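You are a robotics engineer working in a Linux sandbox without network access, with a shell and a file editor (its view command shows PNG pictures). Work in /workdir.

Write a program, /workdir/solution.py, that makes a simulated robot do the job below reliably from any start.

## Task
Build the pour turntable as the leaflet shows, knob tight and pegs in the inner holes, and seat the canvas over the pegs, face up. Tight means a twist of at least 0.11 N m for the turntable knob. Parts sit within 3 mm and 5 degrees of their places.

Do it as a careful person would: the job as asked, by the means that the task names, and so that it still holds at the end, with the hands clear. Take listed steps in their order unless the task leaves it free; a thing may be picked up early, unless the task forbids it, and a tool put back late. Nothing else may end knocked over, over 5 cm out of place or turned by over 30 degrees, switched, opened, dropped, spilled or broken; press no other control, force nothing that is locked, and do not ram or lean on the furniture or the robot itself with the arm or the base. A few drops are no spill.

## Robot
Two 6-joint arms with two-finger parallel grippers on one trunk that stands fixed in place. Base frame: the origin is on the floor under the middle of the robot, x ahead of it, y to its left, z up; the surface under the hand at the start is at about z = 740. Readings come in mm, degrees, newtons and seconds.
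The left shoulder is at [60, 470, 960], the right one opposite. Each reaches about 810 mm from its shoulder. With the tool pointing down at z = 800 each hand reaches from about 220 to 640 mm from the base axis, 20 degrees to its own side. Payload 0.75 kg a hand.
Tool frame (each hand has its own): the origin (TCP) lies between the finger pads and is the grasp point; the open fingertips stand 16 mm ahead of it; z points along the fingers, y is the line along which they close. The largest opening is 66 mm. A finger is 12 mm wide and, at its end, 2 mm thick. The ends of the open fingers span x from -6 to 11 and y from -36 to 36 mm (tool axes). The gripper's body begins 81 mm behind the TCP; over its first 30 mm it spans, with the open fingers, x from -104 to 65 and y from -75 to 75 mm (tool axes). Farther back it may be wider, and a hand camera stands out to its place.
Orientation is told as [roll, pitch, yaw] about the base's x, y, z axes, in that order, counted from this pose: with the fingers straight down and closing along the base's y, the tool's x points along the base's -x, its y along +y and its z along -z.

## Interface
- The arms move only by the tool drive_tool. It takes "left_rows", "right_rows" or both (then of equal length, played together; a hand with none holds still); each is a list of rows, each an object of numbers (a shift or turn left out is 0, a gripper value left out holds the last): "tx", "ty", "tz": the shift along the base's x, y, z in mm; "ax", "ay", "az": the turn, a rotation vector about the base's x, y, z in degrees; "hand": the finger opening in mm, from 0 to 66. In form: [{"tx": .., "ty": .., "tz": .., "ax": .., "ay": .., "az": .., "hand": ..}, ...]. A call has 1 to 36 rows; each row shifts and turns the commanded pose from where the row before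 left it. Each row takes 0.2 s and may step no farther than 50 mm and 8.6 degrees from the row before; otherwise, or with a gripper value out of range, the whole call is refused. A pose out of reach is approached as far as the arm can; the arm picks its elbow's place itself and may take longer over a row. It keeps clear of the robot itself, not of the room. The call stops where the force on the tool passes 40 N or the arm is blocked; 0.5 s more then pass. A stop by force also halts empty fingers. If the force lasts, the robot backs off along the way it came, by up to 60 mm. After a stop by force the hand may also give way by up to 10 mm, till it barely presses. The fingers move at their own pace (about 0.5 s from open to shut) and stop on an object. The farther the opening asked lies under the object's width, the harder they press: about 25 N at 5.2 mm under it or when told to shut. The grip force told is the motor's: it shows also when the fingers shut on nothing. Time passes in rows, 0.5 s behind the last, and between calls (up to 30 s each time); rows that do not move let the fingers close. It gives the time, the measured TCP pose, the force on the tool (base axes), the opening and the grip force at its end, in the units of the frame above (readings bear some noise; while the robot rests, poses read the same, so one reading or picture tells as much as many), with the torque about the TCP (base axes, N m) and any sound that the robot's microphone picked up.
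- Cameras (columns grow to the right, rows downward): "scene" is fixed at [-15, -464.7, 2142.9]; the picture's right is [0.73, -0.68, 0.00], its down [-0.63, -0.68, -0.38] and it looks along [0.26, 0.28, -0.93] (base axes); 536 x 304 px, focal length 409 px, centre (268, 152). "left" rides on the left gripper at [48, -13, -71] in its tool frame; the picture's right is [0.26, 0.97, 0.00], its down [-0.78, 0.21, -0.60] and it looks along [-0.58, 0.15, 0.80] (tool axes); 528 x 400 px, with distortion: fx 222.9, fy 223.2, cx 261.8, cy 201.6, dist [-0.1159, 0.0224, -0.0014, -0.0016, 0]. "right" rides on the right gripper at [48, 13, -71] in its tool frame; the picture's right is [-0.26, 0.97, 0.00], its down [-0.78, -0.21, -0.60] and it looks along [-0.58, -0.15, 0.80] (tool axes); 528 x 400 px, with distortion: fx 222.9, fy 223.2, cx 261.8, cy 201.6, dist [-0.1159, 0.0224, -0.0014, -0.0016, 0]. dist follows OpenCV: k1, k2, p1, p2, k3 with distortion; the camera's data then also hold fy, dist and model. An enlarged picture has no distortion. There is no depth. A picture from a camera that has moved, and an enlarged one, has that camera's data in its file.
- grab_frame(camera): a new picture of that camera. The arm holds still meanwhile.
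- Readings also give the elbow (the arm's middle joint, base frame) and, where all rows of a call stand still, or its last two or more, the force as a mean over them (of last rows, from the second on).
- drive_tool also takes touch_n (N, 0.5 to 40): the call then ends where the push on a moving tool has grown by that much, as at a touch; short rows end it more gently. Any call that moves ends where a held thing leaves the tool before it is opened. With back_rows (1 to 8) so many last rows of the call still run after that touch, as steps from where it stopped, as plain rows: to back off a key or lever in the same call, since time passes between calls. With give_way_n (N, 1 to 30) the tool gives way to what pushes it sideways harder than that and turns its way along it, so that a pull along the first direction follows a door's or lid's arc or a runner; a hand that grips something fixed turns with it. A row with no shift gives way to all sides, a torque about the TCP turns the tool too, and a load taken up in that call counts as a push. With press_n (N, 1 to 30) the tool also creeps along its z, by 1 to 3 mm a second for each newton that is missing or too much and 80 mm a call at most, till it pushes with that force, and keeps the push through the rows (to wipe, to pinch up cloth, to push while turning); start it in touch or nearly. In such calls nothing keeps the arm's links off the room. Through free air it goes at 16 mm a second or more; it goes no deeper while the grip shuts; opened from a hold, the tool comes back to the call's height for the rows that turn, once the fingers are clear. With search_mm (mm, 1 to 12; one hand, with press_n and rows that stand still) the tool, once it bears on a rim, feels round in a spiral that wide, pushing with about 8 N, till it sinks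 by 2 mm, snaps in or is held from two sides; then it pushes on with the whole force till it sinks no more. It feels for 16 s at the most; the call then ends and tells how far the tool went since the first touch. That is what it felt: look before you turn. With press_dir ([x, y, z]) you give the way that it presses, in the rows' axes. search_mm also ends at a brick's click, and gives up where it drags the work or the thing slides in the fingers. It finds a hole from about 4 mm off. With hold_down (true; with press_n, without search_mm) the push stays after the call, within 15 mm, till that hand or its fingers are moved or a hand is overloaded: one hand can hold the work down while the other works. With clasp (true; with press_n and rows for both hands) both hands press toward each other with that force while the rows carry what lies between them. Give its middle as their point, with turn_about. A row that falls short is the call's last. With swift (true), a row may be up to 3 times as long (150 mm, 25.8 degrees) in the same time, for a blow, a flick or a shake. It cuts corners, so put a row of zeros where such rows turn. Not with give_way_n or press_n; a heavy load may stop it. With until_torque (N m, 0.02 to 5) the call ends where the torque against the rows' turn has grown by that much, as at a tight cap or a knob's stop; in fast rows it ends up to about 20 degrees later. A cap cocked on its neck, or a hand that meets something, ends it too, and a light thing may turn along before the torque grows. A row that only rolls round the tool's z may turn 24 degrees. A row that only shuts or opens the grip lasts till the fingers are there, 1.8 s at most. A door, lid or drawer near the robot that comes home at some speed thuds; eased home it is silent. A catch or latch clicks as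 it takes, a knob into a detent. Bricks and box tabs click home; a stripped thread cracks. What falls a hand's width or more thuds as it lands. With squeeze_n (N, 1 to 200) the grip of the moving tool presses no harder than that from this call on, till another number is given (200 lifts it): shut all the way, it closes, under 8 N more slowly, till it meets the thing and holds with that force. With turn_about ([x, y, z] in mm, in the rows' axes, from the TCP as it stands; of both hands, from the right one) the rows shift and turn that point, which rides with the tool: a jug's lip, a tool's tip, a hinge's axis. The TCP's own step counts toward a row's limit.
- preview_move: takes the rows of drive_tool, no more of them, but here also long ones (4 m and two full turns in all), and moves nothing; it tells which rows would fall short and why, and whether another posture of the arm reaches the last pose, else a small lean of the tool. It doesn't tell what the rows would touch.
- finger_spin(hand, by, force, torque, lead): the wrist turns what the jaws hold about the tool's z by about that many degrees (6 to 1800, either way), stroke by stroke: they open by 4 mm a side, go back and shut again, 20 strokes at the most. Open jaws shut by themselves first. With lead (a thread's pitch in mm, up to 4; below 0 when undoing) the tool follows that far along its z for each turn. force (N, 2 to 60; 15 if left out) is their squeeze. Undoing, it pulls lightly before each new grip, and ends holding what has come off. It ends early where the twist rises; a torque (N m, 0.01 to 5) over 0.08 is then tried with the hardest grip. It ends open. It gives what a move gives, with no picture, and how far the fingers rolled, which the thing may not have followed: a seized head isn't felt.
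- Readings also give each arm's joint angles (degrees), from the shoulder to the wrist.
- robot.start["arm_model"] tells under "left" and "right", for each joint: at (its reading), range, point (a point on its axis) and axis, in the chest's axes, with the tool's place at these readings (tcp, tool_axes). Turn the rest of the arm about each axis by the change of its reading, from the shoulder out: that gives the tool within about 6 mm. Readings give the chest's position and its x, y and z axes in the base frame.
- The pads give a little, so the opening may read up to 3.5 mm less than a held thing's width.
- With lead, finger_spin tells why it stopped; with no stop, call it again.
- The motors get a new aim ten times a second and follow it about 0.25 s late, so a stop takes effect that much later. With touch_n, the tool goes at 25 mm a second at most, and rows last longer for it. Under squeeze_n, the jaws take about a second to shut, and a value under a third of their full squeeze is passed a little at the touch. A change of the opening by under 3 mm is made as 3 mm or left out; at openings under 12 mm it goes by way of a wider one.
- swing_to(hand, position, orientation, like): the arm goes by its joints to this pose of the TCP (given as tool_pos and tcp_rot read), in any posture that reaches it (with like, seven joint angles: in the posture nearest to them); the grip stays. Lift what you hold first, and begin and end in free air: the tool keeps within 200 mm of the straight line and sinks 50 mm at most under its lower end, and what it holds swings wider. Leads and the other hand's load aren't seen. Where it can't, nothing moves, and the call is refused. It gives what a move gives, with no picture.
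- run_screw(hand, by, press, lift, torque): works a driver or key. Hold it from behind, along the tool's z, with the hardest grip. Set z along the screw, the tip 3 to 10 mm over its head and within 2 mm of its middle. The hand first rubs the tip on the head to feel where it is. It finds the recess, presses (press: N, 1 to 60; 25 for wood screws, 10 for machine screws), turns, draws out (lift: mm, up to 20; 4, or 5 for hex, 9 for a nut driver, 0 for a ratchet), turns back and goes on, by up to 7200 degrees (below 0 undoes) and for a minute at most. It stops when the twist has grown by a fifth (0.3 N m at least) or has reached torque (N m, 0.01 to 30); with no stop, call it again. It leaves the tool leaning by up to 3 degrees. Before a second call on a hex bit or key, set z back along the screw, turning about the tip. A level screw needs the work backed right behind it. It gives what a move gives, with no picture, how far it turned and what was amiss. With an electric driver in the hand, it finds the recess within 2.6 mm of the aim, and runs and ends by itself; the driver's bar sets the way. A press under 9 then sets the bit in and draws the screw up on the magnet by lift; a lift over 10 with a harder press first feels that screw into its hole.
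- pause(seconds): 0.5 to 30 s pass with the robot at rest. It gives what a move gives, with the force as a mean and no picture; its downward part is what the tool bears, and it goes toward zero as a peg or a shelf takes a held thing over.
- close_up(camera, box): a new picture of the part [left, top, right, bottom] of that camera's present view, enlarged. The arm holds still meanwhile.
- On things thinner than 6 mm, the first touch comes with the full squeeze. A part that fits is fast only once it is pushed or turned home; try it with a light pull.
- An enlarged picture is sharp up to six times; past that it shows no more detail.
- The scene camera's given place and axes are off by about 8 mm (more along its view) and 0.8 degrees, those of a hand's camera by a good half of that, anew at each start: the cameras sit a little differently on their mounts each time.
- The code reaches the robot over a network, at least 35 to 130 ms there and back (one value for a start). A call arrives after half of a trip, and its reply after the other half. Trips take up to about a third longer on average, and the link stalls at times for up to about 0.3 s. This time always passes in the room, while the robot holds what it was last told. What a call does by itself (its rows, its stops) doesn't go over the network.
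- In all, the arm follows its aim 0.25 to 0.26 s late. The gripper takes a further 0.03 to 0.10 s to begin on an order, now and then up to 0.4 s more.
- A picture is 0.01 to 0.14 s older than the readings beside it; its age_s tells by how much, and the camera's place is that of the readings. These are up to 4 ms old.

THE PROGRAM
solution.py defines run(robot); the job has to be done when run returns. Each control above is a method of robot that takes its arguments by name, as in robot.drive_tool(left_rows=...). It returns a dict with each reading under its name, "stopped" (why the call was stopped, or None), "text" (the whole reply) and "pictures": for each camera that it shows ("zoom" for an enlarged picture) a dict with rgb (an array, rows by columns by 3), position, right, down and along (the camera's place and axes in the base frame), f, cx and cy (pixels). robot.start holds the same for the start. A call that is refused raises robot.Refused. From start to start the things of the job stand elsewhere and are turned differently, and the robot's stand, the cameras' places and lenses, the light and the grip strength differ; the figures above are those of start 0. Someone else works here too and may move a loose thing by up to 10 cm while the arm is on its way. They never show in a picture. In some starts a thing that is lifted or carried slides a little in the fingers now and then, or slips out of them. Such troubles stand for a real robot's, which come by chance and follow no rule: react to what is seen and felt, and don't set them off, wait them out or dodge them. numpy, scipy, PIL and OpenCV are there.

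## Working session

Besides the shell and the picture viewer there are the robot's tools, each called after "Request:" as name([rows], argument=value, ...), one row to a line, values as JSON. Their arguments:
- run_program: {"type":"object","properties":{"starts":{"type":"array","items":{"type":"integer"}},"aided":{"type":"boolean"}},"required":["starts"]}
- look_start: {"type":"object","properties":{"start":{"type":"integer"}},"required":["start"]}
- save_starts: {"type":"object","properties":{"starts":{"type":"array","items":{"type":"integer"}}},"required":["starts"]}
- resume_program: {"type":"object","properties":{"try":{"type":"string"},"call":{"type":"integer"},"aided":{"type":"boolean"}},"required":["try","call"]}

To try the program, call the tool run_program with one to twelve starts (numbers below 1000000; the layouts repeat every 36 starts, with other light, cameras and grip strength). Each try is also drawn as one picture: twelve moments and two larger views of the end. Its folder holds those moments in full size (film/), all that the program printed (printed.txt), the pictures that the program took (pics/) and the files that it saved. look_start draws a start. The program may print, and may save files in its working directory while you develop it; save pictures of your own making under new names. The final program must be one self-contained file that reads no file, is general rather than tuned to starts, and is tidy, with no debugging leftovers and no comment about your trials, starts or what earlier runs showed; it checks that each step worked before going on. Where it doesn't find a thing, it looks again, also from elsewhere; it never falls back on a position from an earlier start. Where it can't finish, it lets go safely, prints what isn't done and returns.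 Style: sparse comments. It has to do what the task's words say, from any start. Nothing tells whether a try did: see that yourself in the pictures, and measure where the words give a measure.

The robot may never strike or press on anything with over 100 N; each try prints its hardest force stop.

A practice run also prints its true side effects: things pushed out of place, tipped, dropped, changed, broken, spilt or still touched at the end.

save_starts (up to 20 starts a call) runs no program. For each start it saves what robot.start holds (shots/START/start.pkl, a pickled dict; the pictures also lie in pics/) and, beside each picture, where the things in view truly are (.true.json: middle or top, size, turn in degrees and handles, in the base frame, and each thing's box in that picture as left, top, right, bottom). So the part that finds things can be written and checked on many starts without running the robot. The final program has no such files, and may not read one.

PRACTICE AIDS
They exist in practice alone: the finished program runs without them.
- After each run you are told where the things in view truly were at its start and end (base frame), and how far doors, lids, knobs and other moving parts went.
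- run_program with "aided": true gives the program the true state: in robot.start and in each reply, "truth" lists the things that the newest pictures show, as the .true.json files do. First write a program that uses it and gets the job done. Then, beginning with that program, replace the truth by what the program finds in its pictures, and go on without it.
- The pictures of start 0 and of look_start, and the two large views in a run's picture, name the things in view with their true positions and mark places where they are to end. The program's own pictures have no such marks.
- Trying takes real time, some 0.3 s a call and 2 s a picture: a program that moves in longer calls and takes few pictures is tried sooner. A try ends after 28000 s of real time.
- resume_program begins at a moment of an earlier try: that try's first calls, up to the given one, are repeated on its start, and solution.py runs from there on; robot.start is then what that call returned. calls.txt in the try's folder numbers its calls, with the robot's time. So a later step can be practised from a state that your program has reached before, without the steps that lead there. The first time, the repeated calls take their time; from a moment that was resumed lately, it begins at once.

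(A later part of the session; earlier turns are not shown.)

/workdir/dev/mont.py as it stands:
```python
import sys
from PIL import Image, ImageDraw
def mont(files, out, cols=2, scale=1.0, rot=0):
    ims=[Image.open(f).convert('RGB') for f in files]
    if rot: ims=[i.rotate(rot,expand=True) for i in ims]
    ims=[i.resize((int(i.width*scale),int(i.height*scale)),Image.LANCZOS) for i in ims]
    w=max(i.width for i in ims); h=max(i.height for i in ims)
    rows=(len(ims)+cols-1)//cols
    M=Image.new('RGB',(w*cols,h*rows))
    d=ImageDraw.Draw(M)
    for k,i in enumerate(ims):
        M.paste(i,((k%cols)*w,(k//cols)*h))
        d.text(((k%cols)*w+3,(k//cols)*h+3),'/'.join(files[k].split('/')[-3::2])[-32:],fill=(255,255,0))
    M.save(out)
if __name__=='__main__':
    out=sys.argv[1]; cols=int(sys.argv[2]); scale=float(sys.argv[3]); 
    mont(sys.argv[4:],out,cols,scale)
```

```bash
cd /workdir && sed -n 1,400p runs/035_start76/log.txt | grep -v "glide\|  swing" | awk '$1>=40 && $1<=322' | cut -c1-190 | head -120
```

```text
  43  read_map base[434, 75] bear[639, -92] hub[434, -159] blue[247, -162] silv[305, -246] coll[495, -259] knob[253, -16] canv[411, 366] rack? leaf[591, 179] peg[296, 90] peg[276, 518] peg[2
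  43 attempt place_base t=86 real=87
  43  base_spot [434.5  75.2] -> [400. -66.] ['hub']
  43  move_aside hub
  43   inspect hub
  45    see r hub share 0.80 n 238 d 216 off 7.2 err [5.6 6.8 1.9] yaw 1.5 tilt 0.3/0
  45    learn hub [ 439.8 -156.9  740.1] err [4.8 6.1 0.6] yaw 1.4 tilt 0.1/0
  45   plan hub right cost 0.5 lean 0 open 66 q [38. 43. 82.  1. 57. -4.] -> [ 428. -350.  740.] q [ 17.  28. 112.   1.  42.   1.]
  47   see r hub share 0.88 n 225 d 164 off 0.5 err [4.3 6.2 0.6] yaw 1.2 tilt 0.1/0
  47   learn hub [ 439.3 -156.8  740. ] err [4.3 6.2 0.5] yaw 1.2 tilt 0.0/0
  58   creep -> -0.8 n 9 entry: lat 1.6 1.0 1.1 ang 0.1 F0 2.3 after: maxlat 1.1 maxFxy 2.3 maxF 0.0 end F 2.1 1.8 2.5
  59   take width 52.3
  62   see r hub share 0.86 n 184 d 116 off 0.4 err [ 3.7  5.5 -0.3] yaw 1.0 tilt 0.7/0 moved [-0.   0.1  0.8  0.   0.  -0.4]
  64   see r hub share 0.83 n 185 d 116 off 0.1 err [ 6.9  6.  -0.1] yaw 1.4 tilt 0.2/0 moved [ 0.1 -0.   0.4 -0.1 -0.   0.1]
  74   creep -> 3.0 n 10 entry: lat 1.5 1.9 1.8 ang 0.2 F0 1.1 after: maxlat 1.8 maxFxy 4.4 maxF 0.0 end F 1.4 0.6 4.8
  76  base_spot [434.7  75. ] -> [408. -66.] []
  76  plan base left cost 0.7 lean 18 open 28 q [-45.  40.  84.  -8.  37.  23.] -> [408. -66. 740.] q [-57.  60.  44.  -2.  56.   7.]
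  79  see l base share 0.95 n 182 d 212 off 1.2 err [-0.2  7.8 -0.4] tilt 0.1/0
  79  learn base [433.6  75.9 740. ] err [-0.4  7.9 -0. ] tilt 0.0/0
  91  creep -> -0.7 n 10 entry: lat 0.9 0.7 1.2 ang 0.4 F0 3.6 after: maxlat 1.2 maxFxy 5.4 maxF 0.0 end F 3.6 4.3 4.4
  92  take width 9.8
  93  STOPPED stopped in row 18 (left hand): the held thing left the tool; the commanded pose is now the measured one
  93  TEXT ['stopped in row 18 (left hand): the held thing left the tool; the commanded pose is now the measured one']
  95  inspect base
  99   see r base share 0.28 n 176 d 250 off 23.2 FAILED
 101   see r base share 0.56 n 167 d 258 off 29.9 FAILED
 106   read_map base[415, 20] bear[643, -88] hub[428, -353] blue[253, -160] silv[311, -246] coll[499, -257] knob[255, -16] canv[411, 366] rack? leaf[591, 180] peg[298, 88] peg[272, 514] peg[
 108   see r base share 0.85 n 175 d 242 off 1.8 err [1.3 6.9 1. ] tilt 0.2/0
 108   learn base [413.6  20.8 740.1] err [1.5 6.8 0.1] tilt 0.1/0
 108  base_spot [413.6  20.8] -> [408. -66.] []
 108  plan base right cost 0.4 lean 18 open 28 q [54. 51. 63. -3. 51. 14.] -> [408. -66. 740.] q [48. 38. 89. -1. 38.  8.]
 110  see r base share 0.92 n 198 d 222 off 0.6 err [1.  6.5 0.3] tilt 0.1/0
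 110  learn base [413.1  20.5 740.1] err [1.1 6.6 0.1] tilt 0.1/0
 119  creep -> -0.2 n 7 entry: lat 0.0 3.3 2.9 ang 0.6 F0 3.6 after: maxlat 2.9 maxFxy 8.0 maxF 0.0 end F 1.0 2.8 4.2
 120  take width 9.6
 121  STOPPED stopped in row 13 (right hand): the held thing left the tool; the commanded pose is now the measured one
 121  TEXT ['stopped in row 13 (right hand): the held thing left the tool; the commanded pose is now the measured one']
 123  inspect base
 127   see r base share 0.86 n 180 d 257 off 25.4 err [ 1.7  5.9 -0. ] tilt 0.1/0
 127   learn base [407.7 -23.2 740. ] err [1.7 5.8 0. ] tilt 0.0/0
 127  base_spot [407.7 -23.2] -> [408. -66.] []
 127  plan base right cost 0.1 lean 9 open 28 q [51. 48. 66. -0. 59. 10.] -> [408. -66. 740.] q [48. 42. 78.  0. 53.  7.]
 129  see r base share 0.92 n 220 d 228 off 0.4 err [1.8 6.2 0.2] tilt 0.1/0
 129  learn base [407.9 -22.8 740. ] err [1.8 6.2 0. ] tilt 0.0/0
 139  creep -> -0.7 n 8 entry: lat 1.8 1.8 1.1 ang 0.7 F0 2.3 after: maxlat 1.5 maxFxy 8.8 maxF 0.0 end F 2.1 2.3 2.5
 140  take width 9.5
 143  inspect base
 146   see r base share 0.89 n 185 d 252 off 5.4 err [1.9 5.9 0.3] tilt 0.0/0
 146   learn base [403.  -53.1 740. ] err [2.  5.9 0. ] tilt 0.0/0
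 146  base_spot [403.  -53.1] -> [403.  -53.1] []
 146 attempt lay_ready t=238 real=201
 146  plan knob right cost 0.7 lean 0 open 52 q [65. 43. 83.  1. 56. 98.] -> [403. -53. 841.] q [49. 43. 62.  1. 77.  7.]
 146 attempt ('bearing',) t=238 real=201
 146  inspect bearing
 148   see r bearing share 0.81 n 133 d 171 off 4.2 err [2.7 9.5 0.2] tilt 0.1/0
 148   learn bearing [638.2 -87.2 740. ] err [3.2 9.8 0. ] tilt 0.0/0
 148  plan bearing right cost 3.2 lean 40 open 52 q [ 29.  61.  58.  24.  26. 150.] -> [403. -53. 769.] q [34. 55. 63. 42. 76. 66.]
 151  see r bearing share 0.02 n 129 d 149 off 9.0 FAILED
 151  TROUBLE the bearing is no longer where it was
 151  inspect bearing
 155   see r bearing share 0.11 n 103 d 151 off 13.6 FAILED
 157   see r bearing share 0.15 n 134 d 196 off 29.1 FAILED
 162   read_map base[403, -53] bear[567, -56] hub[426, -351] blue[253, -154] silv[309, -246] coll[497, -255] knob[253, -16] canv[411, 366] rack? leaf[589, 180] peg[296, 88] peg[272, 514] peg
 164   see r bearing share 0.81 n 133 d 171 off 2.6 err [1.3 9.1 0.8] tilt 0.3/0
 164   learn bearing [566. -54. 740.] err [2. 9. 0.] tilt 0.1/0
 164  plan bearing right cost 1.2 lean 26 open 52 q [37. 60. 54.  5. 43. -7.] -> [403. -53. 769.] q [ 53.  37.  94. -22.  29.  44.]
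 166  see r bearing share 0.83 n 133 d 148 off 0.4 err [ 2.3  8.9 -0.2] tilt 0.2/0
 166  learn bearing [566.2 -54.2 740. ] err [ 2.2  8.8 -0. ] tilt 0.0/0
 177  creep -> -1.3 n 9 entry: lat 0.6 1.1 0.1 ang 0.3 F0 6.2 after: maxlat 0.5 maxFxy 9.1 maxF 0.0 end F 6.5 5.1 6.7
 178  take width 32.2
 181  see r bearing share 0.88 n 94 d 108 off 0.8 err [ 1.8  8.2 -0.2] tilt 0.6/1 moved [-0.   0.2 -0.   0.5  0.5  0. ]
 183  see r base share 0.94 n 164 d 207 off 0.3 err [ 2.1  6.3 -0.1] tilt 0.1/0
 185  see r bearing share 0.96 n 94 d 108 off 0.2 err [2.5 5.5 1. ] tilt 0.3/0 moved [ 0.  -0.   0.   0.1  0.1 -0.1]
 225  creep -> 3.1 n 40 entry: lat 0.8 1.2 0.8 ang 0.2 F0 1.8 after: maxlat 1.7 maxFxy 3.0 maxF 3.1 end F 2.0 4.1 8.8
 232  see r bearing share 0.95 n 104 d 193 off 1.1 err [1.9 5.6 1. ] tilt 0.4/0
 232 attempt ('hub',) t=346 real=296
 232  inspect hub
 235   see r hub share 0.76 n 231 d 213 off 2.0 err [7.1 7.7 0.7] yaw 1.8 tilt 0.4/0
 235   learn hub [ 427.6 -350.5  740. ] err [6.6 7.5 0.5] yaw 1.8 tilt 0.1/0
 235  plan hub right cost 0.0 lean 0 open 66 q [ 17.  28. 112.   1.  42.   5.] -> [403. -53. 781.] q [49. 48. 63.  1. 71.  7.]
 237  see r hub share 0.85 n 225 d 165 off 0.8 err [6.6 6.7 0.5] yaw 0.9 tilt 0.2/0
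 237  learn hub [ 427.5 -351.3  740. ] err [6.5 6.7 0.5] yaw 0.9 tilt 0.1/0
 248  creep -> 0.6 n 9 entry: lat 1.2 1.0 0.5 ang 0.3 F0 2.4 after: maxlat 0.5 maxFxy 2.0 maxF 0.0 end F 2.9 2.7 1.9
 249  take width 51.5
 252  see r hub share 0.83 n 185 d 117 off 1.1 err [ 6.6  5.7 -0.9] yaw 1.7 tilt 0.9/1 moved [-0.1  0.2  0.9 -0.5 -0.5 -0.9]
 254  see r base share 0.93 n 115 d 270 off 1.1 err [1.4 5.3 0.1] tilt 0.1/0
 256  see r hub share 0.83 n 185 d 117 off 0.1 err [ 1.1  6.  -0.2] yaw 1.9 tilt 0.6/0 moved [-0.1  0.   0.  -0.  -0.   0.1]
 291  creep -> 3.1 n 35 entry: lat 1.3 1.6 1.2 ang 0.2 F0 0.9 after: maxlat 1.2 maxFxy 4.5 maxF 2.5 end F 2.1 5.7 6.0
 296  see r hub share 0.87 n 217 d 189 off 1.2 err [0.6 5.6 0.8] yaw 1.3 tilt 0.1/0
 296 attempt ('blue arm',) t=408 real=356
 296  inspect blue arm
 298   see r blue arm share 0.50 n 268 d 221 off 12.8 FAILED
 300   see r blue arm share 0.44 n 273 d 221 off 13.3 FAILED
 305   read_map base[402, -54] blue[251, -166] silv[309, -244] coll[497, -255] knob[255, -16] canv[411, 366] rack? leaf[589, 180] peg[296, 88] peg[272, 514] peg[264, 270] peg[274, 320]
 308   see r blue arm share 0.47 n 284 d 213 off 20.3 FAILED
 310   see r blue arm share 0.43 n 259 d 215 off 7.9 FAILED
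 316   read_map base[402, -54] blue[253, -154] silv[309, -244] coll[497, -255] knob[253, -16] canv[411, 366] rack? leaf[589, 180] peg[296, 88] peg[272, 514] peg[264, 270] peg[274, 320]
 318   see r blue arm share 0.45 n 131 d 200 off 31.6 FAILED
 320   see r blue arm share 0.51 n 276 d 219 off 13.2 FAILED
 320   TROUBLE the blue arm could not be made out
 320  inspect blue arm
```

```bash
cd /workdir && cat src/f_arm.py
```

```text
# ---------------------------------------------------------------- an arm

DOWN = np.diag([-1.0, 1.0, -1.0])
OPEN = 66
# How far the shoulder's command has to lead, per N m, when it sinks and when it rises.
LAG = (-0.05 * DEG, -0.33 * DEG)


class Arm:
    """Poses given to and told by an arm are true ones; q are its joint angles as they read."""

    # Joint offsets, sag per N m, and the camera's turn and shift on its mount.
    sigma = np.r_[np.full(6, 1.5 * DEG), np.array([0.001, 0.12, 0.4, 0.7, 0.7, 0.3]) * DEG, [0.5 * DEG] * 3, 4, 4, 7]

    def __init__(self, robot, name):
        self.robot, self.name, self.side = robot, name, 1 if name == 'left' else -1
        s = self.side
        self.shoulder = np.array([60.0, 470 * s, 960])
        self.mount = axes_pose((0.256 * s, 0.967, 0), (-0.776, 0.2055 * s, -0.597), (-0.5765, 0.1528 * s, 0.8028),
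                               (48, -12.7 * s, -70.8))
        self.lens = robot.start['pictures'][name]
        self.errors, self.drag = np.zeros(18), 2.0
        self.held, self.grip, self.opening, self.source = None, 0.0, OPEN, None
        self.rising = self.stays = self.adrift = False
        self.note(robot.start)
        self.restart(self.q)
        self.park = inverse(self.shoulder, pose(turn((0, 0, -s * 88 * DEG)) @ DOWN, (68, s * 230, 1020)))

    def note(self, reply):
        get = lambda key: reply[f'{self.name}_{key}']
        told = pose(Rotation.from_euler('xyz', get('tcp_rot'), degrees=True).as_matrix() @ DOWN, get('tool_pos'))
        self.q = inverse(self.shoulder, told)
        self.width, self.stopped = get('width'), reply['stopped']
        self.force, self.torque = np.array(get('ft_force')), np.array(get('ft_torque'))
        if 'commanded pose is now the measured' in reply['text'] or f'{self.name} hand out of reach' in reply['text']:
            self.restart(self.q)
            self.adrift = True  # only a swing tells the commanded pose exactly again
        return reply

    def restart(self, q):
        """Take q as the commanded posture."""
        self.aim, self.want, self.bias, self.farthest = forward(self.shoulder, q)[0], q, np.zeros(6), q[1]

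    def error_at(self, q):
        return self.errors[:6] + self.errors[6:12] * weight_torques(*forward(self.shoulder, q))

    def tool(self, q):
        return forward(self.shoulder, q + self.error_at(q))[0]

    @property
    def pose(self):
        return self.tool(self.q)

    def camera(self, q=None):
        return self.tool(self.q if q is None else q) @ self.mount @ step(self.errors[12:])

    def twists(self, q):
        T, axes, places = forward(self.shoulder, q + self.error_at(q))
        joints = np.c_[axes, np.cross(places, axes)]
        return np.vstack([joints, joints * weight_torques(T, axes, places)[:, None], frame_twists(self.camera(q))])

    def joints(self, T):
        q = inverse(self.shoulder, T)
        return q - self.error_at(q)

    @staticmethod
    def can_take(q):
        return (q > LOW - SPARE).all() and (q < HIGH + 4 * DEG).all()

    def strain(self, q):
        """How awkward a posture is; infinite if the arm cannot take it."""
        if (q < LOW).any() or (q > HIGH).any() or abs(q[4]) < 12 * DEG:
            return np.inf
        a = q / DEG
        return (max(52 - a[2], 0) / 14) ** 2 + (max(30 - abs(a[4]), 0) / 12) ** 2 + (a[3] / 130) ** 2 + (a[5] / 170) ** 4

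    def within_reach(self, T):
        """The pose, drawn toward the shoulder if the elbow would be too straight."""
        w = T[:3, 3] - HAND * T[:3, 2] - self.shoulder
        reach = np.sqrt(max(586.0 ** 2 - w[2] ** 2, 1))
        return shift(*(-unit(w[:2]) * max(norm(w[:2]) - reach, 0))) @ T

    def cloud(self, width=None, held=None):
        """Points of the hand and of what it holds (a shape and its pose in the hand), and the room they need."""
        points, room = hand_points(self.side, round(self.width if width is None else width))
        if held is None:
            return points, room
        extra = apply(held[1], held[0].cloud)
        return np.vstack([points, extra]), np.r_[room, np.zeros(len(extra))]

    @property
    def load(self):
        return self.held and (self.held.shape, self.held.local)

    def play(self, path, hand=None, level=False, **options):
        """Run through joint angles, one set a row; the shoulder's command leads by its friction. False if stopped."""
        if not self.can_take(path[-1]):
            raise Trouble(f'the {self.name} hand cannot reach that far')
        rows, aim = [], self.aim
        for q in path:
            if not level and (q[1] - self.farthest) * (1 if self.rising else -1) > 0.15 * DEG:
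                self.rising = not self.rising
            self.farthest = q[1] if level else (min if self.rising else max)(self.farthest, q[1])
            command = q + self.bias
            command[1] += LAG[self.rising] * weight_torques(*forward(self.shoulder, q))[1]
            T = forward(self.shoulder, command)[0]
            rest = lambda: np.r_[T[:3, 3] - aim[:3, 3], rotvec(T[:3, :3] @ aim[:3, :3].T) / DEG]
            for n in range(int(max(norm(rest()[:3]) / 49, norm(rest()[3:]) / 8.3)) + 1, 0, -1):
                move = np.round(rest() / n, 1)  # the robot takes rows in tenths
                aim = pose(turn(move[3:] * DEG) @ aim[:3, :3], aim[:3, 3] + move[:3])
                row = dict(zip(('tx', 'ty', 'tz', 'ax', 'ay', 'az'), move.tolist()))
                rows.append((row if hand is None else dict(row, hand=float(hand)), aim, q))
        for i in range(0, len(rows), 36):
            _, self.aim, self.want = rows[i:i + 36][-1]
            self.note(self.robot.drive_tool(**{self.name + '_rows': [row[0] for row in rows[i:i + 36]]}, **options))
            if self.stopped:
                return False
        return True

    def glide(self, stops, speed=36.0, **options):
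        """Move through postures on straight lines in joint space."""
        path, q = [], self.want
        for goal in stops:
            poses = [forward(self.shoulder, q + (goal - q) * t)[0] for t in (0, 0.5, 1)]
            length = sum(max(norm(g[3:]) / speed, norm(g[:3]) / (speed * 0.22 * DEG)) for g in map(gap, poses, poses[1:]))
            t = np.linspace(0, 1, int(1.4 * length) + 3)[1:]
            path += [q + (goal - q) * s for s in t * t * (3 - 2 * t)]
            q = goal
        self.bias = np.zeros(6)
        return self.play(path + path[-1:], **options)

    def straight(self, T, pace=8.0, **options):
        """Move the tool on a straight line, that many mm a row."""
        A = self.tool(self.want)
        g = gap(A, T)
        n = int(max(norm(g[3:]) / pace, norm(g[:3]) / (pace * 0.4 * DEG))) + 2
        return self.play([self.joints(P) for P in between(A, T, n)[1:]], **options)

    def roll(self, to, pace=8.2, **options):
        """Turn the last joint alone, that many degrees a row."""
        goal = np.r_[self.want[:5], to]
        n = int(abs(to - self.want[5]) / (pace * DEG)) + 1
        return self.play(list(np.linspace(self.want, goal, n + 1)[1:]), level=True, **options)

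    def miss(self, T, point):
        """The turn and the shift that would bring a point of the tool to where it is at pose T."""
        now = self.pose
        return np.r_[rotvec(T[:3, :3] @ now[:3, :3].T), apply(T, point) - apply(now, point)]

    def creep(self, T, point, way=-UP, push=4.0, guided=0.0, pace=2.5):
        """Bring a point of the tool along a way to where it is at pose T, in short steps that make up for its drift.

        Over the last guided mm there is no steering. Gives the distance that is left if something pushes back.
        """
        left = (apply(T, point) - apply(self.tool(self.want), point)) @ way
        e, felt = self.miss(T, point), []
        self.rising = bool(self.joints(T)[1] < self.joints(shift(*(-5 * way)) @ T)[1])
        while (ahead := e[3:] @ way) > 0.6 and left > -15:
            if felt and ahead > guided:
                self.bias = self.bias + max(0.8 - 0.1 * len(felt), 0.35) * self.steer(e - np.r_[0, 0, 0, ahead * way], point, way)
            left -= np.clip(ahead, 1, pace)
            moved = self.play([self.joints(shift(*(-left * way)) @ T)], level=True)
            e = self.miss(T, point)
            felt.append(-self.force @ way)
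            if len(felt) > 4 and ahead > guided:
                self.drag = np.median(felt[:-2])
            if not moved or felt[-1] > (self.drag + push if len(felt) > 4 or ahead < guided else 20):
                break
        if left <= -15:  # the robot has cut rows short
            self.restart(self.q)
            self.adrift = True
        return e[3:] @ way

    def settle(self, T, point):
        """Steer a point of the tool sideways to where it is at pose T."""
        for _ in range(5):
            e = self.miss(T, point) * (1, 1, 1, 1, 1, 0)
            if norm(e[3:]) < 0.8:
                break
            self.bias = self.bias + 0.7 * self.steer(e, point, -UP)
            self.play([self.want], level=True)

    def press(self, point, force):
        self.creep(shift(z=-25) @ self.tool(self.want), point, push=force, guided=100, pace=1.5)

    def ease(self):
        """Take back a downward push."""
        for _ in range(4):
            if self.force[2] > self.drag + 3:
                self.play([self.joints(shift(z=(self.force[2] - self.drag) / 3) @ self.tool(self.want))], level=True)

    def rub(self, point, sizes):
        """Rub a point that presses down on a rim to and fro in a star. True as soon as it has sunk."""
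        home, start = self.want, apply(self.pose, point)
        bearing = np.arctan2(*(start - self.shoulder)[1::-1])
        for k, sign in itertools.product(range(len(sizes)), (1, -1)):
            ease = np.clip((self.force[2] - self.drag - 4) / 3, -0.8, 2)
            home = self.joints(shift(z=ease) @ self.tool(home))
            goal = home + self.steer(np.r_[0, 0, 0, sign * sizes[k] * turn((0, 0, bearing + k * 111 * DEG))[:, 0]], point, 0 * UP)
            self.play(list(np.linspace(self.want, goal, int(2 * sizes[k]) + 1)[1:]), level=True)
            if apply(self.pose, point)[2] < start[2] - 1.3:
                return True
        return False

    def steer(self, e, point, way):
        """A change of the joints that takes out an error, mostly with the waist and wrist, which have the least friction."""
        now, axes, places = forward(self.shoulder, self.q + self.error_at(self.q))
        lever = 60 if self.held and self.held.kind == 'canvas' else 16
        weight = np.diag([5.0 * lever] * 3 + [5.0] * 3)
        weight[3:, 3:] -= 4.2 * np.outer(way, way)
        free = np.array([1, 0.3, 0.4, 0.5, 1, 1]) * DEG
        J = weight @ np.c_[axes, np.cross(axes, apply(now, point) - places)].T * free
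        return free * np.linalg.solve(J.T @ J + np.eye(6), J.T @ weight @ e)

    def fingers(self, width, **options):
        self.note(self.robot.drive_tool(**{self.name + '_rows': [{'hand': float(width)}]}, **options))
        return self.width

    def swing(self, q):
        """Let the robot itself go to a posture."""
        T = forward(self.shoulder, q)[0]
        like = np.insert(q * (-self.side, 1, 1, -self.side, 1, -self.side) / DEG, 2, 0)
        self.note(self.robot.swing_to(hand=self.name, position=T[:3, 3].tolist(), like=like.tolist(),
                                      orientation=Rotation.from_matrix(T[:3, :3] @ DOWN).as_euler('xyz', True).tolist()))
        if not self.stopped:
            self.restart(q)
            self.adrift = False

    def snap(self, points, margin):
        """An enlarged picture of the points, or None if they are out of view, and the joint angles at that time."""
        lens, C = self.lens, apply(inv(self.camera()), points)
        x = C[:, :2] / np.maximum(C[:, 2:], 1)
        size = np.array(lens['rgb'].shape[1::-1], float)
        r2 = np.minimum((x * x).sum(1, keepdims=True), 3)
        uv = x * (1 + lens['dist'][0] * r2 + lens['dist'][1] * r2 ** 2) * lens['f'] + (lens['cx'], lens['cy'])
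        uv = uv[((uv > 0) & (uv < size)).all(1)]
        if len(uv) < 3:
            return None, self.q
        margin = margin * lens['f'] / np.median(C[:, 2]) + 4
        box = size * np.clip(((np.ptp(uv, axis=0) + 2 * margin) / size).max(), 0.17, 1)
        corner = np.clip((uv.min(0) + uv.max(0) - box) / 2, 0, size - box)
        picture = Picture(self.robot.close_up(camera=self.name, box=np.r_[corner, corner + box].tolist())['pictures']['zoom'])
        return picture, inverse(self.shoulder, picture.told @ inv(self.mount))
```

```bash
cd /workdir && cat src/h_handle.py
```

```text
# ---------------------------------------------------------------- taking and placing

Hold = collections.namedtuple('Hold', 'cost arm tool width opening goal')
# Height at which a thing is pinched, lowest height for the fingertips, and its width there.
GRIPS = {'bearing': (7, 2.2, 34), 'collar': (7, 2.2, 26), 'knob': (8, 2.5, 34), 'hub': (19, 11.5, 54),
         'blue arm': (7, 2.2, 20), 'silver arm': (7, 2.2, 20), 'peg': (25, 17, 23), 'base': (50, 34, 10)}
PINCH = np.array([PAD, 0, 8])
SHOVE = 40.0
LEANS = (-60, -50, -42, -34, -26, -18, -9, 0, 12, 25, 40, 48)


def pinch(R, spot, floor):
    """The tool's pose with the spot deep between the pads and the fingertips no lower than the floor."""
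    lowest = min((R @ (x - PAD, y, 0))[2] for x in (-0.5, 9.5) for y in (-12, 12))
    depth = np.clip((spot[2] + lowest - floor) / -R[2, 2], 1, 14)
    return pose(R, spot - R @ (PAD, 0, 16 - depth))


def stand_off(thing):
    """How far back along its axis the tool waits before it goes for the thing."""
    return 32 + (22 if is_lying(thing.pose) else thing.shape.high[2] - GRIPS[thing.kind][1])


def upright_grasps(thing, rough):
    """Costs, tool poses and widths for pinching a thing. Rough ones only do for shifting it about."""
    T, (height, floor, width) = thing.pose, GRIPS[thing.kind]
    if 'arm' in thing.kind:
        places, cants = ((-30, 30, -70, 70), (0, -10, 10)) if rough else ((-30, 30), (0,))
        for x, flip, lean, cant in itertools.product(places, (0, np.pi), LEANS, cants):
            R = facing(yaw_of(T) + flip, lean * DEG, cant * DEG)
            unseen = x * np.cos(flip) > 0
            cost = (lean / 35) ** 2 + (cant / 12) ** 2 + (abs(x) > 50) * 2 + unseen * 1.5
            yield cost, pinch(R, apply(T, (x, 0, height)), T[2, 3] + floor), width
    else:
        on_axis = thing.kind == 'knob' and not rough
        for yaw, lean in itertools.product(range(0, 360, 15), (0,) if on_axis else LEANS):
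            tool = pinch(facing(yaw * DEG, lean * DEG), apply(T, (0, 0, height)), T[2, 3] + floor)
            yield (lean / 30) ** 2, tool @ shift(x=(PAD - 1.5) * on_axis), width


def lying_grasps(thing, rough):
    T, yaw, (height, _, width) = thing.pose, top_toward(thing.pose), GRIPS[thing.kind]
    for flip, lean in itertools.product((0, np.pi), LEANS):
        across = facing(yaw + np.pi / 2 + flip, lean * DEG)
        if 'arm' in thing.kind:
            for x in (-33, 33) * rough:
                yield (lean / 25) ** 2, pinch(across, thing.middle + x * T[:3, 0] + 6 * UP, TABLE + 11), 12
            continue
        for along, cant in itertools.product((0, -9, 4) if rough and thing.kind == 'peg' else (0,), (0, -6, 6, -12, 12)):
            R, spot = facing(yaw + flip, lean * DEG, cant * DEG), apply(T, (0, 0, height + along))
            yield (lean / 60) ** 2 + abs(cant) / 6 + abs(along) / 9, pinch(R, spot, max(TABLE + 2, spot[2] - 8)), width
        if rough:
            yield 3 + (lean / 40) ** 2, pinch(across, thing.middle, TABLE + 2), thing.shape.high[2]


class Handler(Worker):
    def effort(self, arm, T, bodies, opening, back, rise):
        """What it costs to work at a pose, which the tool nears along its axis and from above."""
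        poses = [T, T @ shift(z=-back), shift(z=rise) @ T]
        cost = 0.0
        for P in poses:
            cost = max(cost, arm.strain(arm.joints(P)))
            if cost == np.inf:
                return cost
        points, room = arm.cloud(opening)
        P = np.vstack([apply(P, points) for P in poses + [T @ shift(z=-back / 2), shift(z=rise / 2) @ T]])
        gaps = clearances(bodies, P, np.tile(room, 5), 15)
        if gaps.min() < 1.5 or (apply(T, points)[:, 2] - room).min() < TABLE + 0.5:
            return np.inf
        looks_up = (T @ arm.mount)[2, 2] > 0
        return cost + (((15 - gaps) / 6) ** 2).sum() + 5 * looks_up

    @staticmethod
    def comes_free(thing, way, bodies):
        """Whether a thing can be lifted out along that way without meeting anything above it."""
        P = apply(thing.pose, thing.shape.cloud)
        gaps = [clearances(bodies, P + rise * way, np.zeros(len(P)), 12).min() for rise in (0, 15, 30, 45, 60)]
        return min(gaps) >= min(gaps[0] - 4, 10 if way[2] == 1 else 5)

    def holds(self, thing, arms, rough=False, bodies=None):
        """The ways in which a thing can be taken from where it is, best first."""
        bodies, found = bodies or self.world.bodies([thing]), []
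        lying = is_lying(thing.pose)
        if not lying and thing.holder is None and thing.kind != 'base' and not self.comes_free(thing, UP, bodies):
            return []
        for (cost, T, width), arm in itertools.product((lying_grasps if lying else upright_grasps)(thing, rough), arms):
            cost += sum(4 for old in thing.bad_holds if old.arm is arm and norm(gap(old.tool, T) * (50, 50, 50, 1, 1, 1)) < 15)
            for gap_, extra in ((9, 0), (5, 1.5)):
                opening = min(width + 2 * gap_, OPEN)
                effort = self.effort(arm, T, bodies, opening, stand_off(thing), 0 if lying else 45)
                if effort < np.inf and (not lying or self.comes_free(thing, -T[:3, 2], bodies)):
                    found.append(Hold(cost + extra + effort, arm, T, width, opening, None))
                if effort < 2 or arm.strain(arm.joints(T)) == np.inf:
                    break
        return sorted(found, key=lambda hold: hold.cost)

    def plan(self, thing, goals, arms, rise, rough=False, limit=14):
        """The best Hold that also lets the thing be put at one of the goals, which come with their costs."""
        bodies, best = self.world.bodies([thing]), Hold(limit, *[None] * 5)
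        goals = sorted(goals, key=lambda goal: goal[0])
        places = np.array([T for _, T in goals]).reshape(-1, 4, 4)
        for hold in self.holds(thing, arms, rough):
            relative = inv(thing.pose) @ hold.tool
            wrists = (places @ relative @ (0, 0, -HAND, 1))[:, :3]
            for cost, goal in itertools.compress(goals, norm(wrists - hold.arm.shoulder) < 600):
                if hold.cost + cost >= best.cost:
                    break
                cost += hold.cost + self.effort(hold.arm, goal @ relative, bodies, hold.opening, 45, rise)
                if cost < best.cost:
                    best = hold._replace(cost=cost, goal=goal)
        return best if best.arm else None

    def approach(self, thing, hold, back):
        """Stop short of a thing and look once more. Gives the tool's pose at the thing as it is then."""
        arm, start = hold.arm, thing.pose
        self.go(arm, hold.tool @ shift(z=-back), width=OPEN)
        if thing.holder is None:
            sight = self.see(arm, thing, None, self.guesses(thing, 2))
            if sight is None:
                thing.checked = False
                raise Trouble(f'the {thing.kind} is no longer where it was')
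            self.learn(arm, thing, sight, anew=True)
        return thing.pose @ inv(start) @ hold.tool

    def take(self, thing, hold):
        """Go down to a thing and shut the fingers on it."""
        arm, T = hold.arm, self.approach(thing, hold, stand_off(thing))
        arm.fingers(hold.opening)
        arm.straight(T @ shift(z=-22), 5)
        if arm.creep(T, PINCH, T[:3, 2]) > 2.5:
            arm.straight(T @ shift(z=-stand_off(thing)))
            thing.checked = False
            thing.bad_holds.append(hold)
            raise Trouble(f'the hand did not get down to the {thing.kind}')
        width = arm.fingers(0)
        local = inv(arm.pose) @ thing.pose
        local = shift(y=-apply(inv(arm.pose) @ T, PINCH)[1]) @ local
        if not -5 < width - hold.width < 2:
            self.release(arm, hold.opening, stand_off(thing))
            thing.checked = False
            thing.bad_holds.append(hold)
            raise Trouble(f'the fingers did not get hold of the {thing.kind}')
        thing.fix(arm, local)
        arm.held, arm.grip, arm.opening, arm.source = thing, width, hold.opening, arm.pose

    def pick(self, thing, hold):
        """Take a thing and lift it clear."""
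        arm = hold.arm
        self.take(thing, hold)
        near_spindle = norm(thing.pose[:2, 3] - self.part['base'].pose[:2, 3]) < 20
        rise = max(45, (TABLE + TIP_TOP + 15 - thing.pose[2, 3]) * near_spindle)
        way = -hold.tool[:3, 2] if is_lying(thing.pose) else UP
        for length, pace in ((12, 4), (rise - 12, 8)):
            arm.straight(shift(*length * way) @ arm.tool(arm.want), pace)
            self.check_grip(arm)
        self.see_held(arm)

    def see_held(self, arm):
        """Measure how the thing lies in the fingers."""
        self.check_grip(arm)
        thing, sigma = arm.held, np.array([0.7 * DEG, 2.5 * DEG, 1 * DEG, 1, 0.3, 1])
        swung = [arm.pose @ shift(*PINCH) @ spin(y=a * DEG) @ shift(*-PINCH) @ thing.local for a in (0, 12, -12, 24, -24, 36, -36)]
        sight = self.see(arm, thing, sigma, enough=0.78) or self.see(arm, thing, None, [(T, 2.5 * sigma) for T in swung])
        if sight is None:
            raise Trouble(f'the {thing.kind} cannot be made out in the fingers')
        thing.local = inv(arm.pose) @ sight.pose

    def release(self, arm, opening, back):
        """Open the fingers and draw back along the tool's axis."""
        arm.held = None
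        arm.fingers(opening)
        arm.straight(arm.tool(arm.want) @ shift(z=-back), 7)

    def sink(self, arm, goal, entry=0.0, push=4.0, enough=3.0):
        """Lower the held thing until it is borne, and rub it off any rim. Gives its height over the goal then."""
        local, point = arm.held.local, arm.held.local[:3, 3]
        for _ in range(5):
            height = arm.creep(shift(z=-3) @ goal @ inv(local), point, push=push, guided=entry + 2) - 3
            self.check_grip(arm)
            if not enough < height < entry + 4 or not arm.rub(point, (2.5, 3, 3.5, 4, 4.5, 5, 5, 5)):
                break
            goal = shift(*-arm.miss(goal @ inv(local), point)[3:5]) @ goal
            entry = min(entry, height)
        return height

    def set_down(self, arm, goal):
        """Put what the hand holds on the table."""
        thing = arm.held
        self.go(arm, shift(z=25) @ goal @ inv(thing.local))
        with contextlib.suppress(Trouble):
            self.see_held(arm)
        if arm.held is None:
            raise Trouble(f'the {thing.kind} slipped out of the fingers')
        self.sink(arm, goal, push=2.5)
        thing.rest(self.resting(thing, thing.pose))
        self.release(arm, arm.opening, stand_off(thing))

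    def free_room(self, skip, lane=None):
        """A lookup of the distance from points on the table to its edges, to all that stands on it and to a lane."""
        free = cv2.erode(self.table_top.astype(np.uint8), np.ones((9, 9)))
        cells = lambda P: np.round((np.asarray(P)[..., :2] - CORNER) / CELL).astype(np.int32)[..., ::-1]
        for thing in self.world.standing(skip):
            for solid in thing.shape.solids:
                cv2.fillConvexPoly(free, cv2.convexHull(cells(apply(thing.pose, solid.corners))), 0)
        if lane is not None:
            start, end = (tuple(cells(p).tolist()) for p in lane)
            cv2.line(free, start, end, 0, int(170 / CELL))
            cv2.circle(free, end, int(125 / CELL), 0, -1)
        room = cv2.distanceTransform(np.pad(free, 1), cv2.DIST_L2, 5)[1:-1, 1:-1] * CELL
        return lambda P: room[tuple(np.moveaxis(np.clip(cells(P)[..., ::-1], 0, np.array(MAP_SIZE) - 1), -1, 0))]

    def free_spots(self, thing, arms, lane=None):
        """Poses on the table where the thing is in nobody's way and handy for one of the arms, with their costs."""
        base, here = self.part['base'].pose[:2, 3], thing.middle[:2]
        room, found = self.free_room([thing], lane or (base, base)), []
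        lying, bar = is_lying(thing.pose), 'arm' in thing.kind
        for xy in itertools.product(range(230, 640, 22), range(-680, 560, 22)):
            reach = np.array([norm(xy - arm.shoulder[:2]) for arm in arms])
            cost = ((np.maximum(reach - 500, 0) / 60) ** 2 + (np.maximum(300 - reach, 0) / 40) ** 2).min() + norm(here - xy) / 400
            if cost > 10 or room(xy) < 25:
                continue
            for yaw in np.arange(0, 360, 30) * DEG:
                T = shift(*xy, TABLE) @ spin(z=yaw)
                gap_ = room(apply(T, thing.shape.cloud)).min() if bar else room(xy) - thing.shape.high[0]
                crowded = (max((100 if lying else 45) - gap_, 0) / (30 if lying else 15)) ** 2
                if gap_ < 14:
                    continue
                if lying and bar:  # set on an edge, it falls flat
                    found += [(cost + crowded, shift(z=7.1) @ T @ spin(x=way * 45 * DEG)) for way in (-1, 1)]
                elif lying:
                    tools = [pose(facing(yaw + flip, 42 * DEG * np.cos(flip)), (*xy, TABLE + 15)) for flip in (0, np.pi)]
                    later = min(arm.strain(arm.joints(tool)) for arm in arms for tool in tools)
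                    found += [(cost + crowded + later + 2, laid(thing, xy, yaw))] + [(cost + crowded, T)] * (thing.kind != 'peg')
                else:
                    found.append((cost + crowded, T))
        spots = []
        for cost, T in sorted(found, key=lambda spot: spot[0]):
            if len(spots) < 400 and cost < 20 and not (
                    spots and (np.abs(np.array([old for _, old in spots]) - T) < (0.3, 0.3, 0.3, 40)).all((1, 2)).any()):
                spots.append((cost, T))
        return spots

    def aside_plan(self, thing, arms, lane=None):
        return self.plan(thing, self.free_spots(thing, arms, lane), self.arms, 45, True, 30)

    def push_plan(self, thing):
        """A Hold for pushing a thing, with two fingertips, to where it can be gripped."""
        start, middle, bar = thing.pose, thing.middle, 'arm' in thing.kind
        P, bodies, others = apply(start, thing.shape.cloud), self.world.bodies(), self.world.bodies([thing])
        width, best = min(thing.shape.high[0], 40), Hold(40, *[None] * 5)
        for heading in yaw_of(start) + (np.array([90, 270]) if bar else np.arange(0, 360, 30)) * DEG:
            way = turn((0, 0, heading))[:, 0]
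            behind = np.r_[(middle - way * (((middle - P) @ way).max() + 13))[:2], TABLE + 7]
            gaps = [clearances(others, P + t * SHOVE * way, np.zeros(len(P)), 12).min() for t in (0, 0.3, 0.6, 1)]
            pushes = []
            for flip, lean, arm in itertools.product(np.array([0, 168, 180, 192]) * DEG, LEANS[2:], self.arms):
                T = pinch(facing(heading + flip, lean * DEG), behind - abs(lean) / 3 * way, TABLE + 3)
                cost = self.effort(arm, T, bodies, width, 45, 0) + self.effort(arm, shift(*SHOVE * way) @ T, others, width, 45, 0)
                pushes.append(Hold(cost + (lean / 35) ** 2, arm, T, width, width, shift(*SHOVE * way) @ start))
            push = min(pushes, key=lambda push: push.cost)
            if push.cost < best.cost and min(gaps) >= min(gaps[0], 8) and self.free_room([thing])(push.goal[:3, 3]) > 10:
                moved = Thing(thing.kind)
                moved.rest(push.goal)
                cost = push.cost + min((hold.cost for hold in self.holds(moved, self.arms, True, others)), default=25)
                best = min(best, push._replace(cost=cost), key=lambda push: push.cost)
        return best if best.arm else None

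    def push(self, thing, hold):
        arm, start = hold.arm, thing.pose
        T = self.approach(thing, hold, 45)
        way = hold.goal[:3, 3] - start[:3, 3]
        arm.fingers(hold.opening)
        if arm.creep(T, PINCH, T[:3, 2]) < 3:
            arm.creep(shift(*way * (1 + 9 / SHOVE)) @ T, PINCH, unit(way), push=8, pace=4)
            thing.rest(shift(*way) @ thing.pose)
            arm.straight(shift(*-6 * unit(way)) @ arm.tool(arm.want))
        arm.straight(arm.tool(arm.want) @ shift(z=-45))
        thing.checked = False

    def move_aside(self, thing, arms, lane=None):
        """Bring a thing to a free spot that is handy for one of the arms, or at least out of a tight corner."""
        if not thing.checked:
            self.inspect(thing)
        if hold := self.aside_plan(thing, arms, lane):
            self.pick(thing, hold)
            self.set_down(hold.arm, hold.goal)
        elif hold := self.push_plan(thing):
            self.push(thing, hold)
        else:
            thing.forget()
            raise Trouble(f'the {thing.kind} cannot be reached')
```

```bash
cd /workdir && ls runs/035_start76/ov | grep -i "blue" | head -8; python dev/mont.py /tmp/m.png 3 0.8 runs/035_start76/ov/0298*.jpg runs/035_start76/ov/0308*.jpg runs/035_start76/ov/0318*.jpg runs/035_start76/ov/0310*.jpg runs/035_start76/pics/000_scene.png $(ls runs/035_start76/pics/*_zoom.png | awk -F/ '{split($4,a,"_"); if (a[1]+0>=302 && a[1]+0<=306) print}' | tail -1); cat src/i_job.py | sed -n 1,130p
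```

```text
0298_bluearm.jpg
0298_bluearm.pkl
0300_bluearm.jpg
0300_bluearm.pkl
0308_bluearm.jpg
0308_bluearm.pkl
0310_bluearm.jpg
0310_bluearm.pkl


# ---------------------------------------------------------------- building the turntable

# Height of each part's underside on the spindle, and the part that it is lined up with.
STACK = {'bearing': (29, 'base'), 'hub': (40.7, 'base'), 'blue arm': (67.4, 'hub'), 'silver arm': (67.4, 'blue arm'),
         'collar': (79.4, 'base'), 'knob': (101, 'base')}
ROUND = ('bearing', 'collar', 'peg')
STROKE = 145 * DEG
# The twist to be read at the knob: twice what counts as tight, and the wrist's friction on top.
TIGHT = 0.27


def around_hole(x):
    return np.vstack([circle(4.5, 12, 8, x)[0], [(x + dx, y, 12) for dx in (-30, 30) for y in (-10, 10)]])


class Builder(Handler):
    def prepare(self):
        for arm in self.arms:
            arm.glide([arm.joints(shift(z=max(1020 - arm.pose[2, 3], 0)) @ arm.pose), arm.park], hand=OPEN)
        for arm in self.arms:
            arm.swing(arm.park)
        base, canvas = self.part['base'], self.part['canvas']
        self.search([base, canvas])
        self.calibrate(self.right, [(base, 240), (base, 220), (base, 240), (base, 200), (base, 240)])
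        self.calibrate(self.left, [(canvas, 300), (canvas, 280), (base, 260), (canvas, 280), (base, 240)])
        self.place_battens()
        self.part['battens'].checked = True
        with contextlib.suppress(Trouble):
            self.search([thing for thing in self.world.things if thing.kind in LOOSE])

    def look_near(self, arm, T, thing, sigma, focus=None):
        """Measure a part of the turntable from pose T, or from as near to it as the held thing allows."""
        bodies, views = self.world.bodies(), []
        for dx, dy in itertools.product(range(-90, 91, 30), repeat=2):
            q = arm.joints(shift(dx, dy) @ T)
            if arm.strain(q) < np.inf and self.room(arm, arm.tool(q), bodies, 12, load=arm.load) > 10:
                views.append((np.hypot(dx, dy) / 100 + 4 * max(0.55 - self.shows(arm, q, thing, focus), 0), q))
        views = [q for cost, q in sorted(views, key=lambda view: view[0])[:2] if cost < 2.1]
        for q in views + [None]:
            if q is not None:
                self.go(arm, q=q)
            elif not self.go_view(arm, thing, 220, focus=focus):
                break
            sight = self.see(arm, thing, sigma, focus=focus)
            if sight:
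                level = shift(*sight.pose[:2, 3], thing.pose[2, 3]) @ spin(z=yaw_of(sight.pose))
                mark = Mark(level, np.r_[sigma[:2], spread(0, 60, 60, 0.6)[2:]])
                self.world.add_view(mark, arm, sight.q, sight.seen, sight.info)
                self.world.adjust()
                self.follow(thing, mark.pose)
                top = apply(mark.pose, (0, 0, thing.shape.high[2]))
                return shift(*top[:2], thing.pose[2, 3]) @ spin(z=yaw_of(mark.pose))
        return None

    def find_turntable(self, arm):
        """Look for the base, and for the way in which what is on it is turned."""
        base = self.part['base']
        thing = next((self.part[kind] for kind in ('blue arm', 'hub') if self.is_on(self.part[kind])), base)
        tried = []
        for attempt in range(4):
            if attempt == 2 or not base.known:
                base.forget()
                self.search([base])
            if self.go_view(arm, thing, 230, unlike=tried):
                tried.append(arm.want)
                widest = 0 if thing is base else 84 if thing.kind != 'hub' and not self.is_on(self.part['silver arm']) else 36
                turns = sorted(range(-widest, widest + 1, 12), key=abs)
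                sigma = spread(1, 0.1 if thing is base else 6, 5, 0.6)
                sight = self.see(arm, thing, None, [(thing.pose @ spin(z=a * DEG), sigma) for a in turns], enough=0.6)
                if sight:
                    return self.follow(thing, sight.pose)
        raise Trouble('the turntable could not be made out')

    def follow(self, thing, T):
        """Take over the place and the turn that were measured on a part of the turntable."""
        base, hub = self.part['base'], self.part['hub']
        if thing is not base:
            hub.local = hub.local @ spin(z=wrap(yaw_of(T) - yaw_of(thing.pose)))
        if thing is base or norm(T[:2, 3] - base.pose[:2, 3]) > 1.5:
            base.rest(shift(*T[:2, 3], TABLE) @ spin(z=yaw_of(base.pose)))
            base.checked = True

    def seats(self, kind):
        """The poses in which a part may sit on the spindle, with their costs."""
        height, support = STACK[kind]
        yaws = {'blue arm': range(0, 360, 90), 'silver arm': (90, 270)}.get(kind, range(0, 360, 15))
        T = shift(*self.part['base'].pose[:2, 3], TABLE + height) @ spin(z=yaw_of(self.part[support].pose))
        return [(0, T @ spin(z=yaw * DEG)) for yaw in yaws]

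    def base_spot(self):
        """Where the base should stand so that both arms reach it, and the loose things in its way there."""
        base, shoulders = self.part['base'], [arm.shoulder[:2] for arm in self.arms]
        loose = [thing for thing in self.world.standing() if thing.kind in LOOSE and thing.mark]
        room = self.free_room([thing for thing in self.world.things if thing in loose or thing is base or thing.holder])
        start = base.pose[:2, 3]
        spots = np.array([start, *itertools.product(range(280, 600, 8), range(-330, 100, 8))])
        way = spots - start
        cost = ((np.maximum(norm(spots - shoulders[1]) - 530, 0) / 22) ** 2 + norm(way) / 100 + (norm(way) > 0)
                + (np.maximum(norm(spots - shoulders[0]) - 660, 0) / 50) ** 2 + (np.maximum(360 - spots[:, 0], 0) / 30) ** 2)
        cost += 100 * (room(start + np.linspace(0, 1, 20)[:, None, None] * way).min(0) < min(88, room(start) - 2))
        for kind, wanted in (('canvas', 180), ('leaflet', 135)):
            if self.part[kind].mark:
                P = apply(inv(self.part[kind].pose), np.c_[spots, np.full(len(spots), self.part[kind].pose[2, 3] + 5)])
                cost += (np.maximum(wanted - self.part[kind].shape.solids[0].distance(P), 0) / 20) ** 2
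        blocked = []
        for thing in loose:
            P = apply(thing.pose, thing.shape.cloud)[:, None, :2] - start
            along = np.clip((P * way).sum(2) / (norm(way) ** 2 + 1e-9), 0, 1)
            blocked.append((norm(P - along[..., None] * way).min(0) < np.minimum(95, norm(P).min() - 2)))
            cost += 1.5 * blocked[-1] + 0.5 * (norm(P - way).min(0) < 125)
        k = cost.argmin()
        return spots[k], [thing for thing, hit in zip(loose, blocked) if hit[k]]

    def place_base(self):
        """Slide the base, which is too heavy to lift, to where the knob and the canvas can be put on."""
        base = self.part['base']
        for _ in range(10):
            if not base.checked:
                self.inspect(base)
            start, (spot, blockers) = base.pose[:2, 3], self.base_spot()
            if norm(spot - start) < 12:
                return
            if blockers:
                self.move_aside(blockers[0], self.arms if blockers[0].kind == 'peg' else [self.right], (start, spot))
                continue
            goals = [(8 * (1 - share), shift(*(spot - start) * share) @ base.pose) for share in (1, 0.7, 0.4)]
            hold = self.plan(base, goals, self.arms, 0, limit=40)
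            if hold is None:
```

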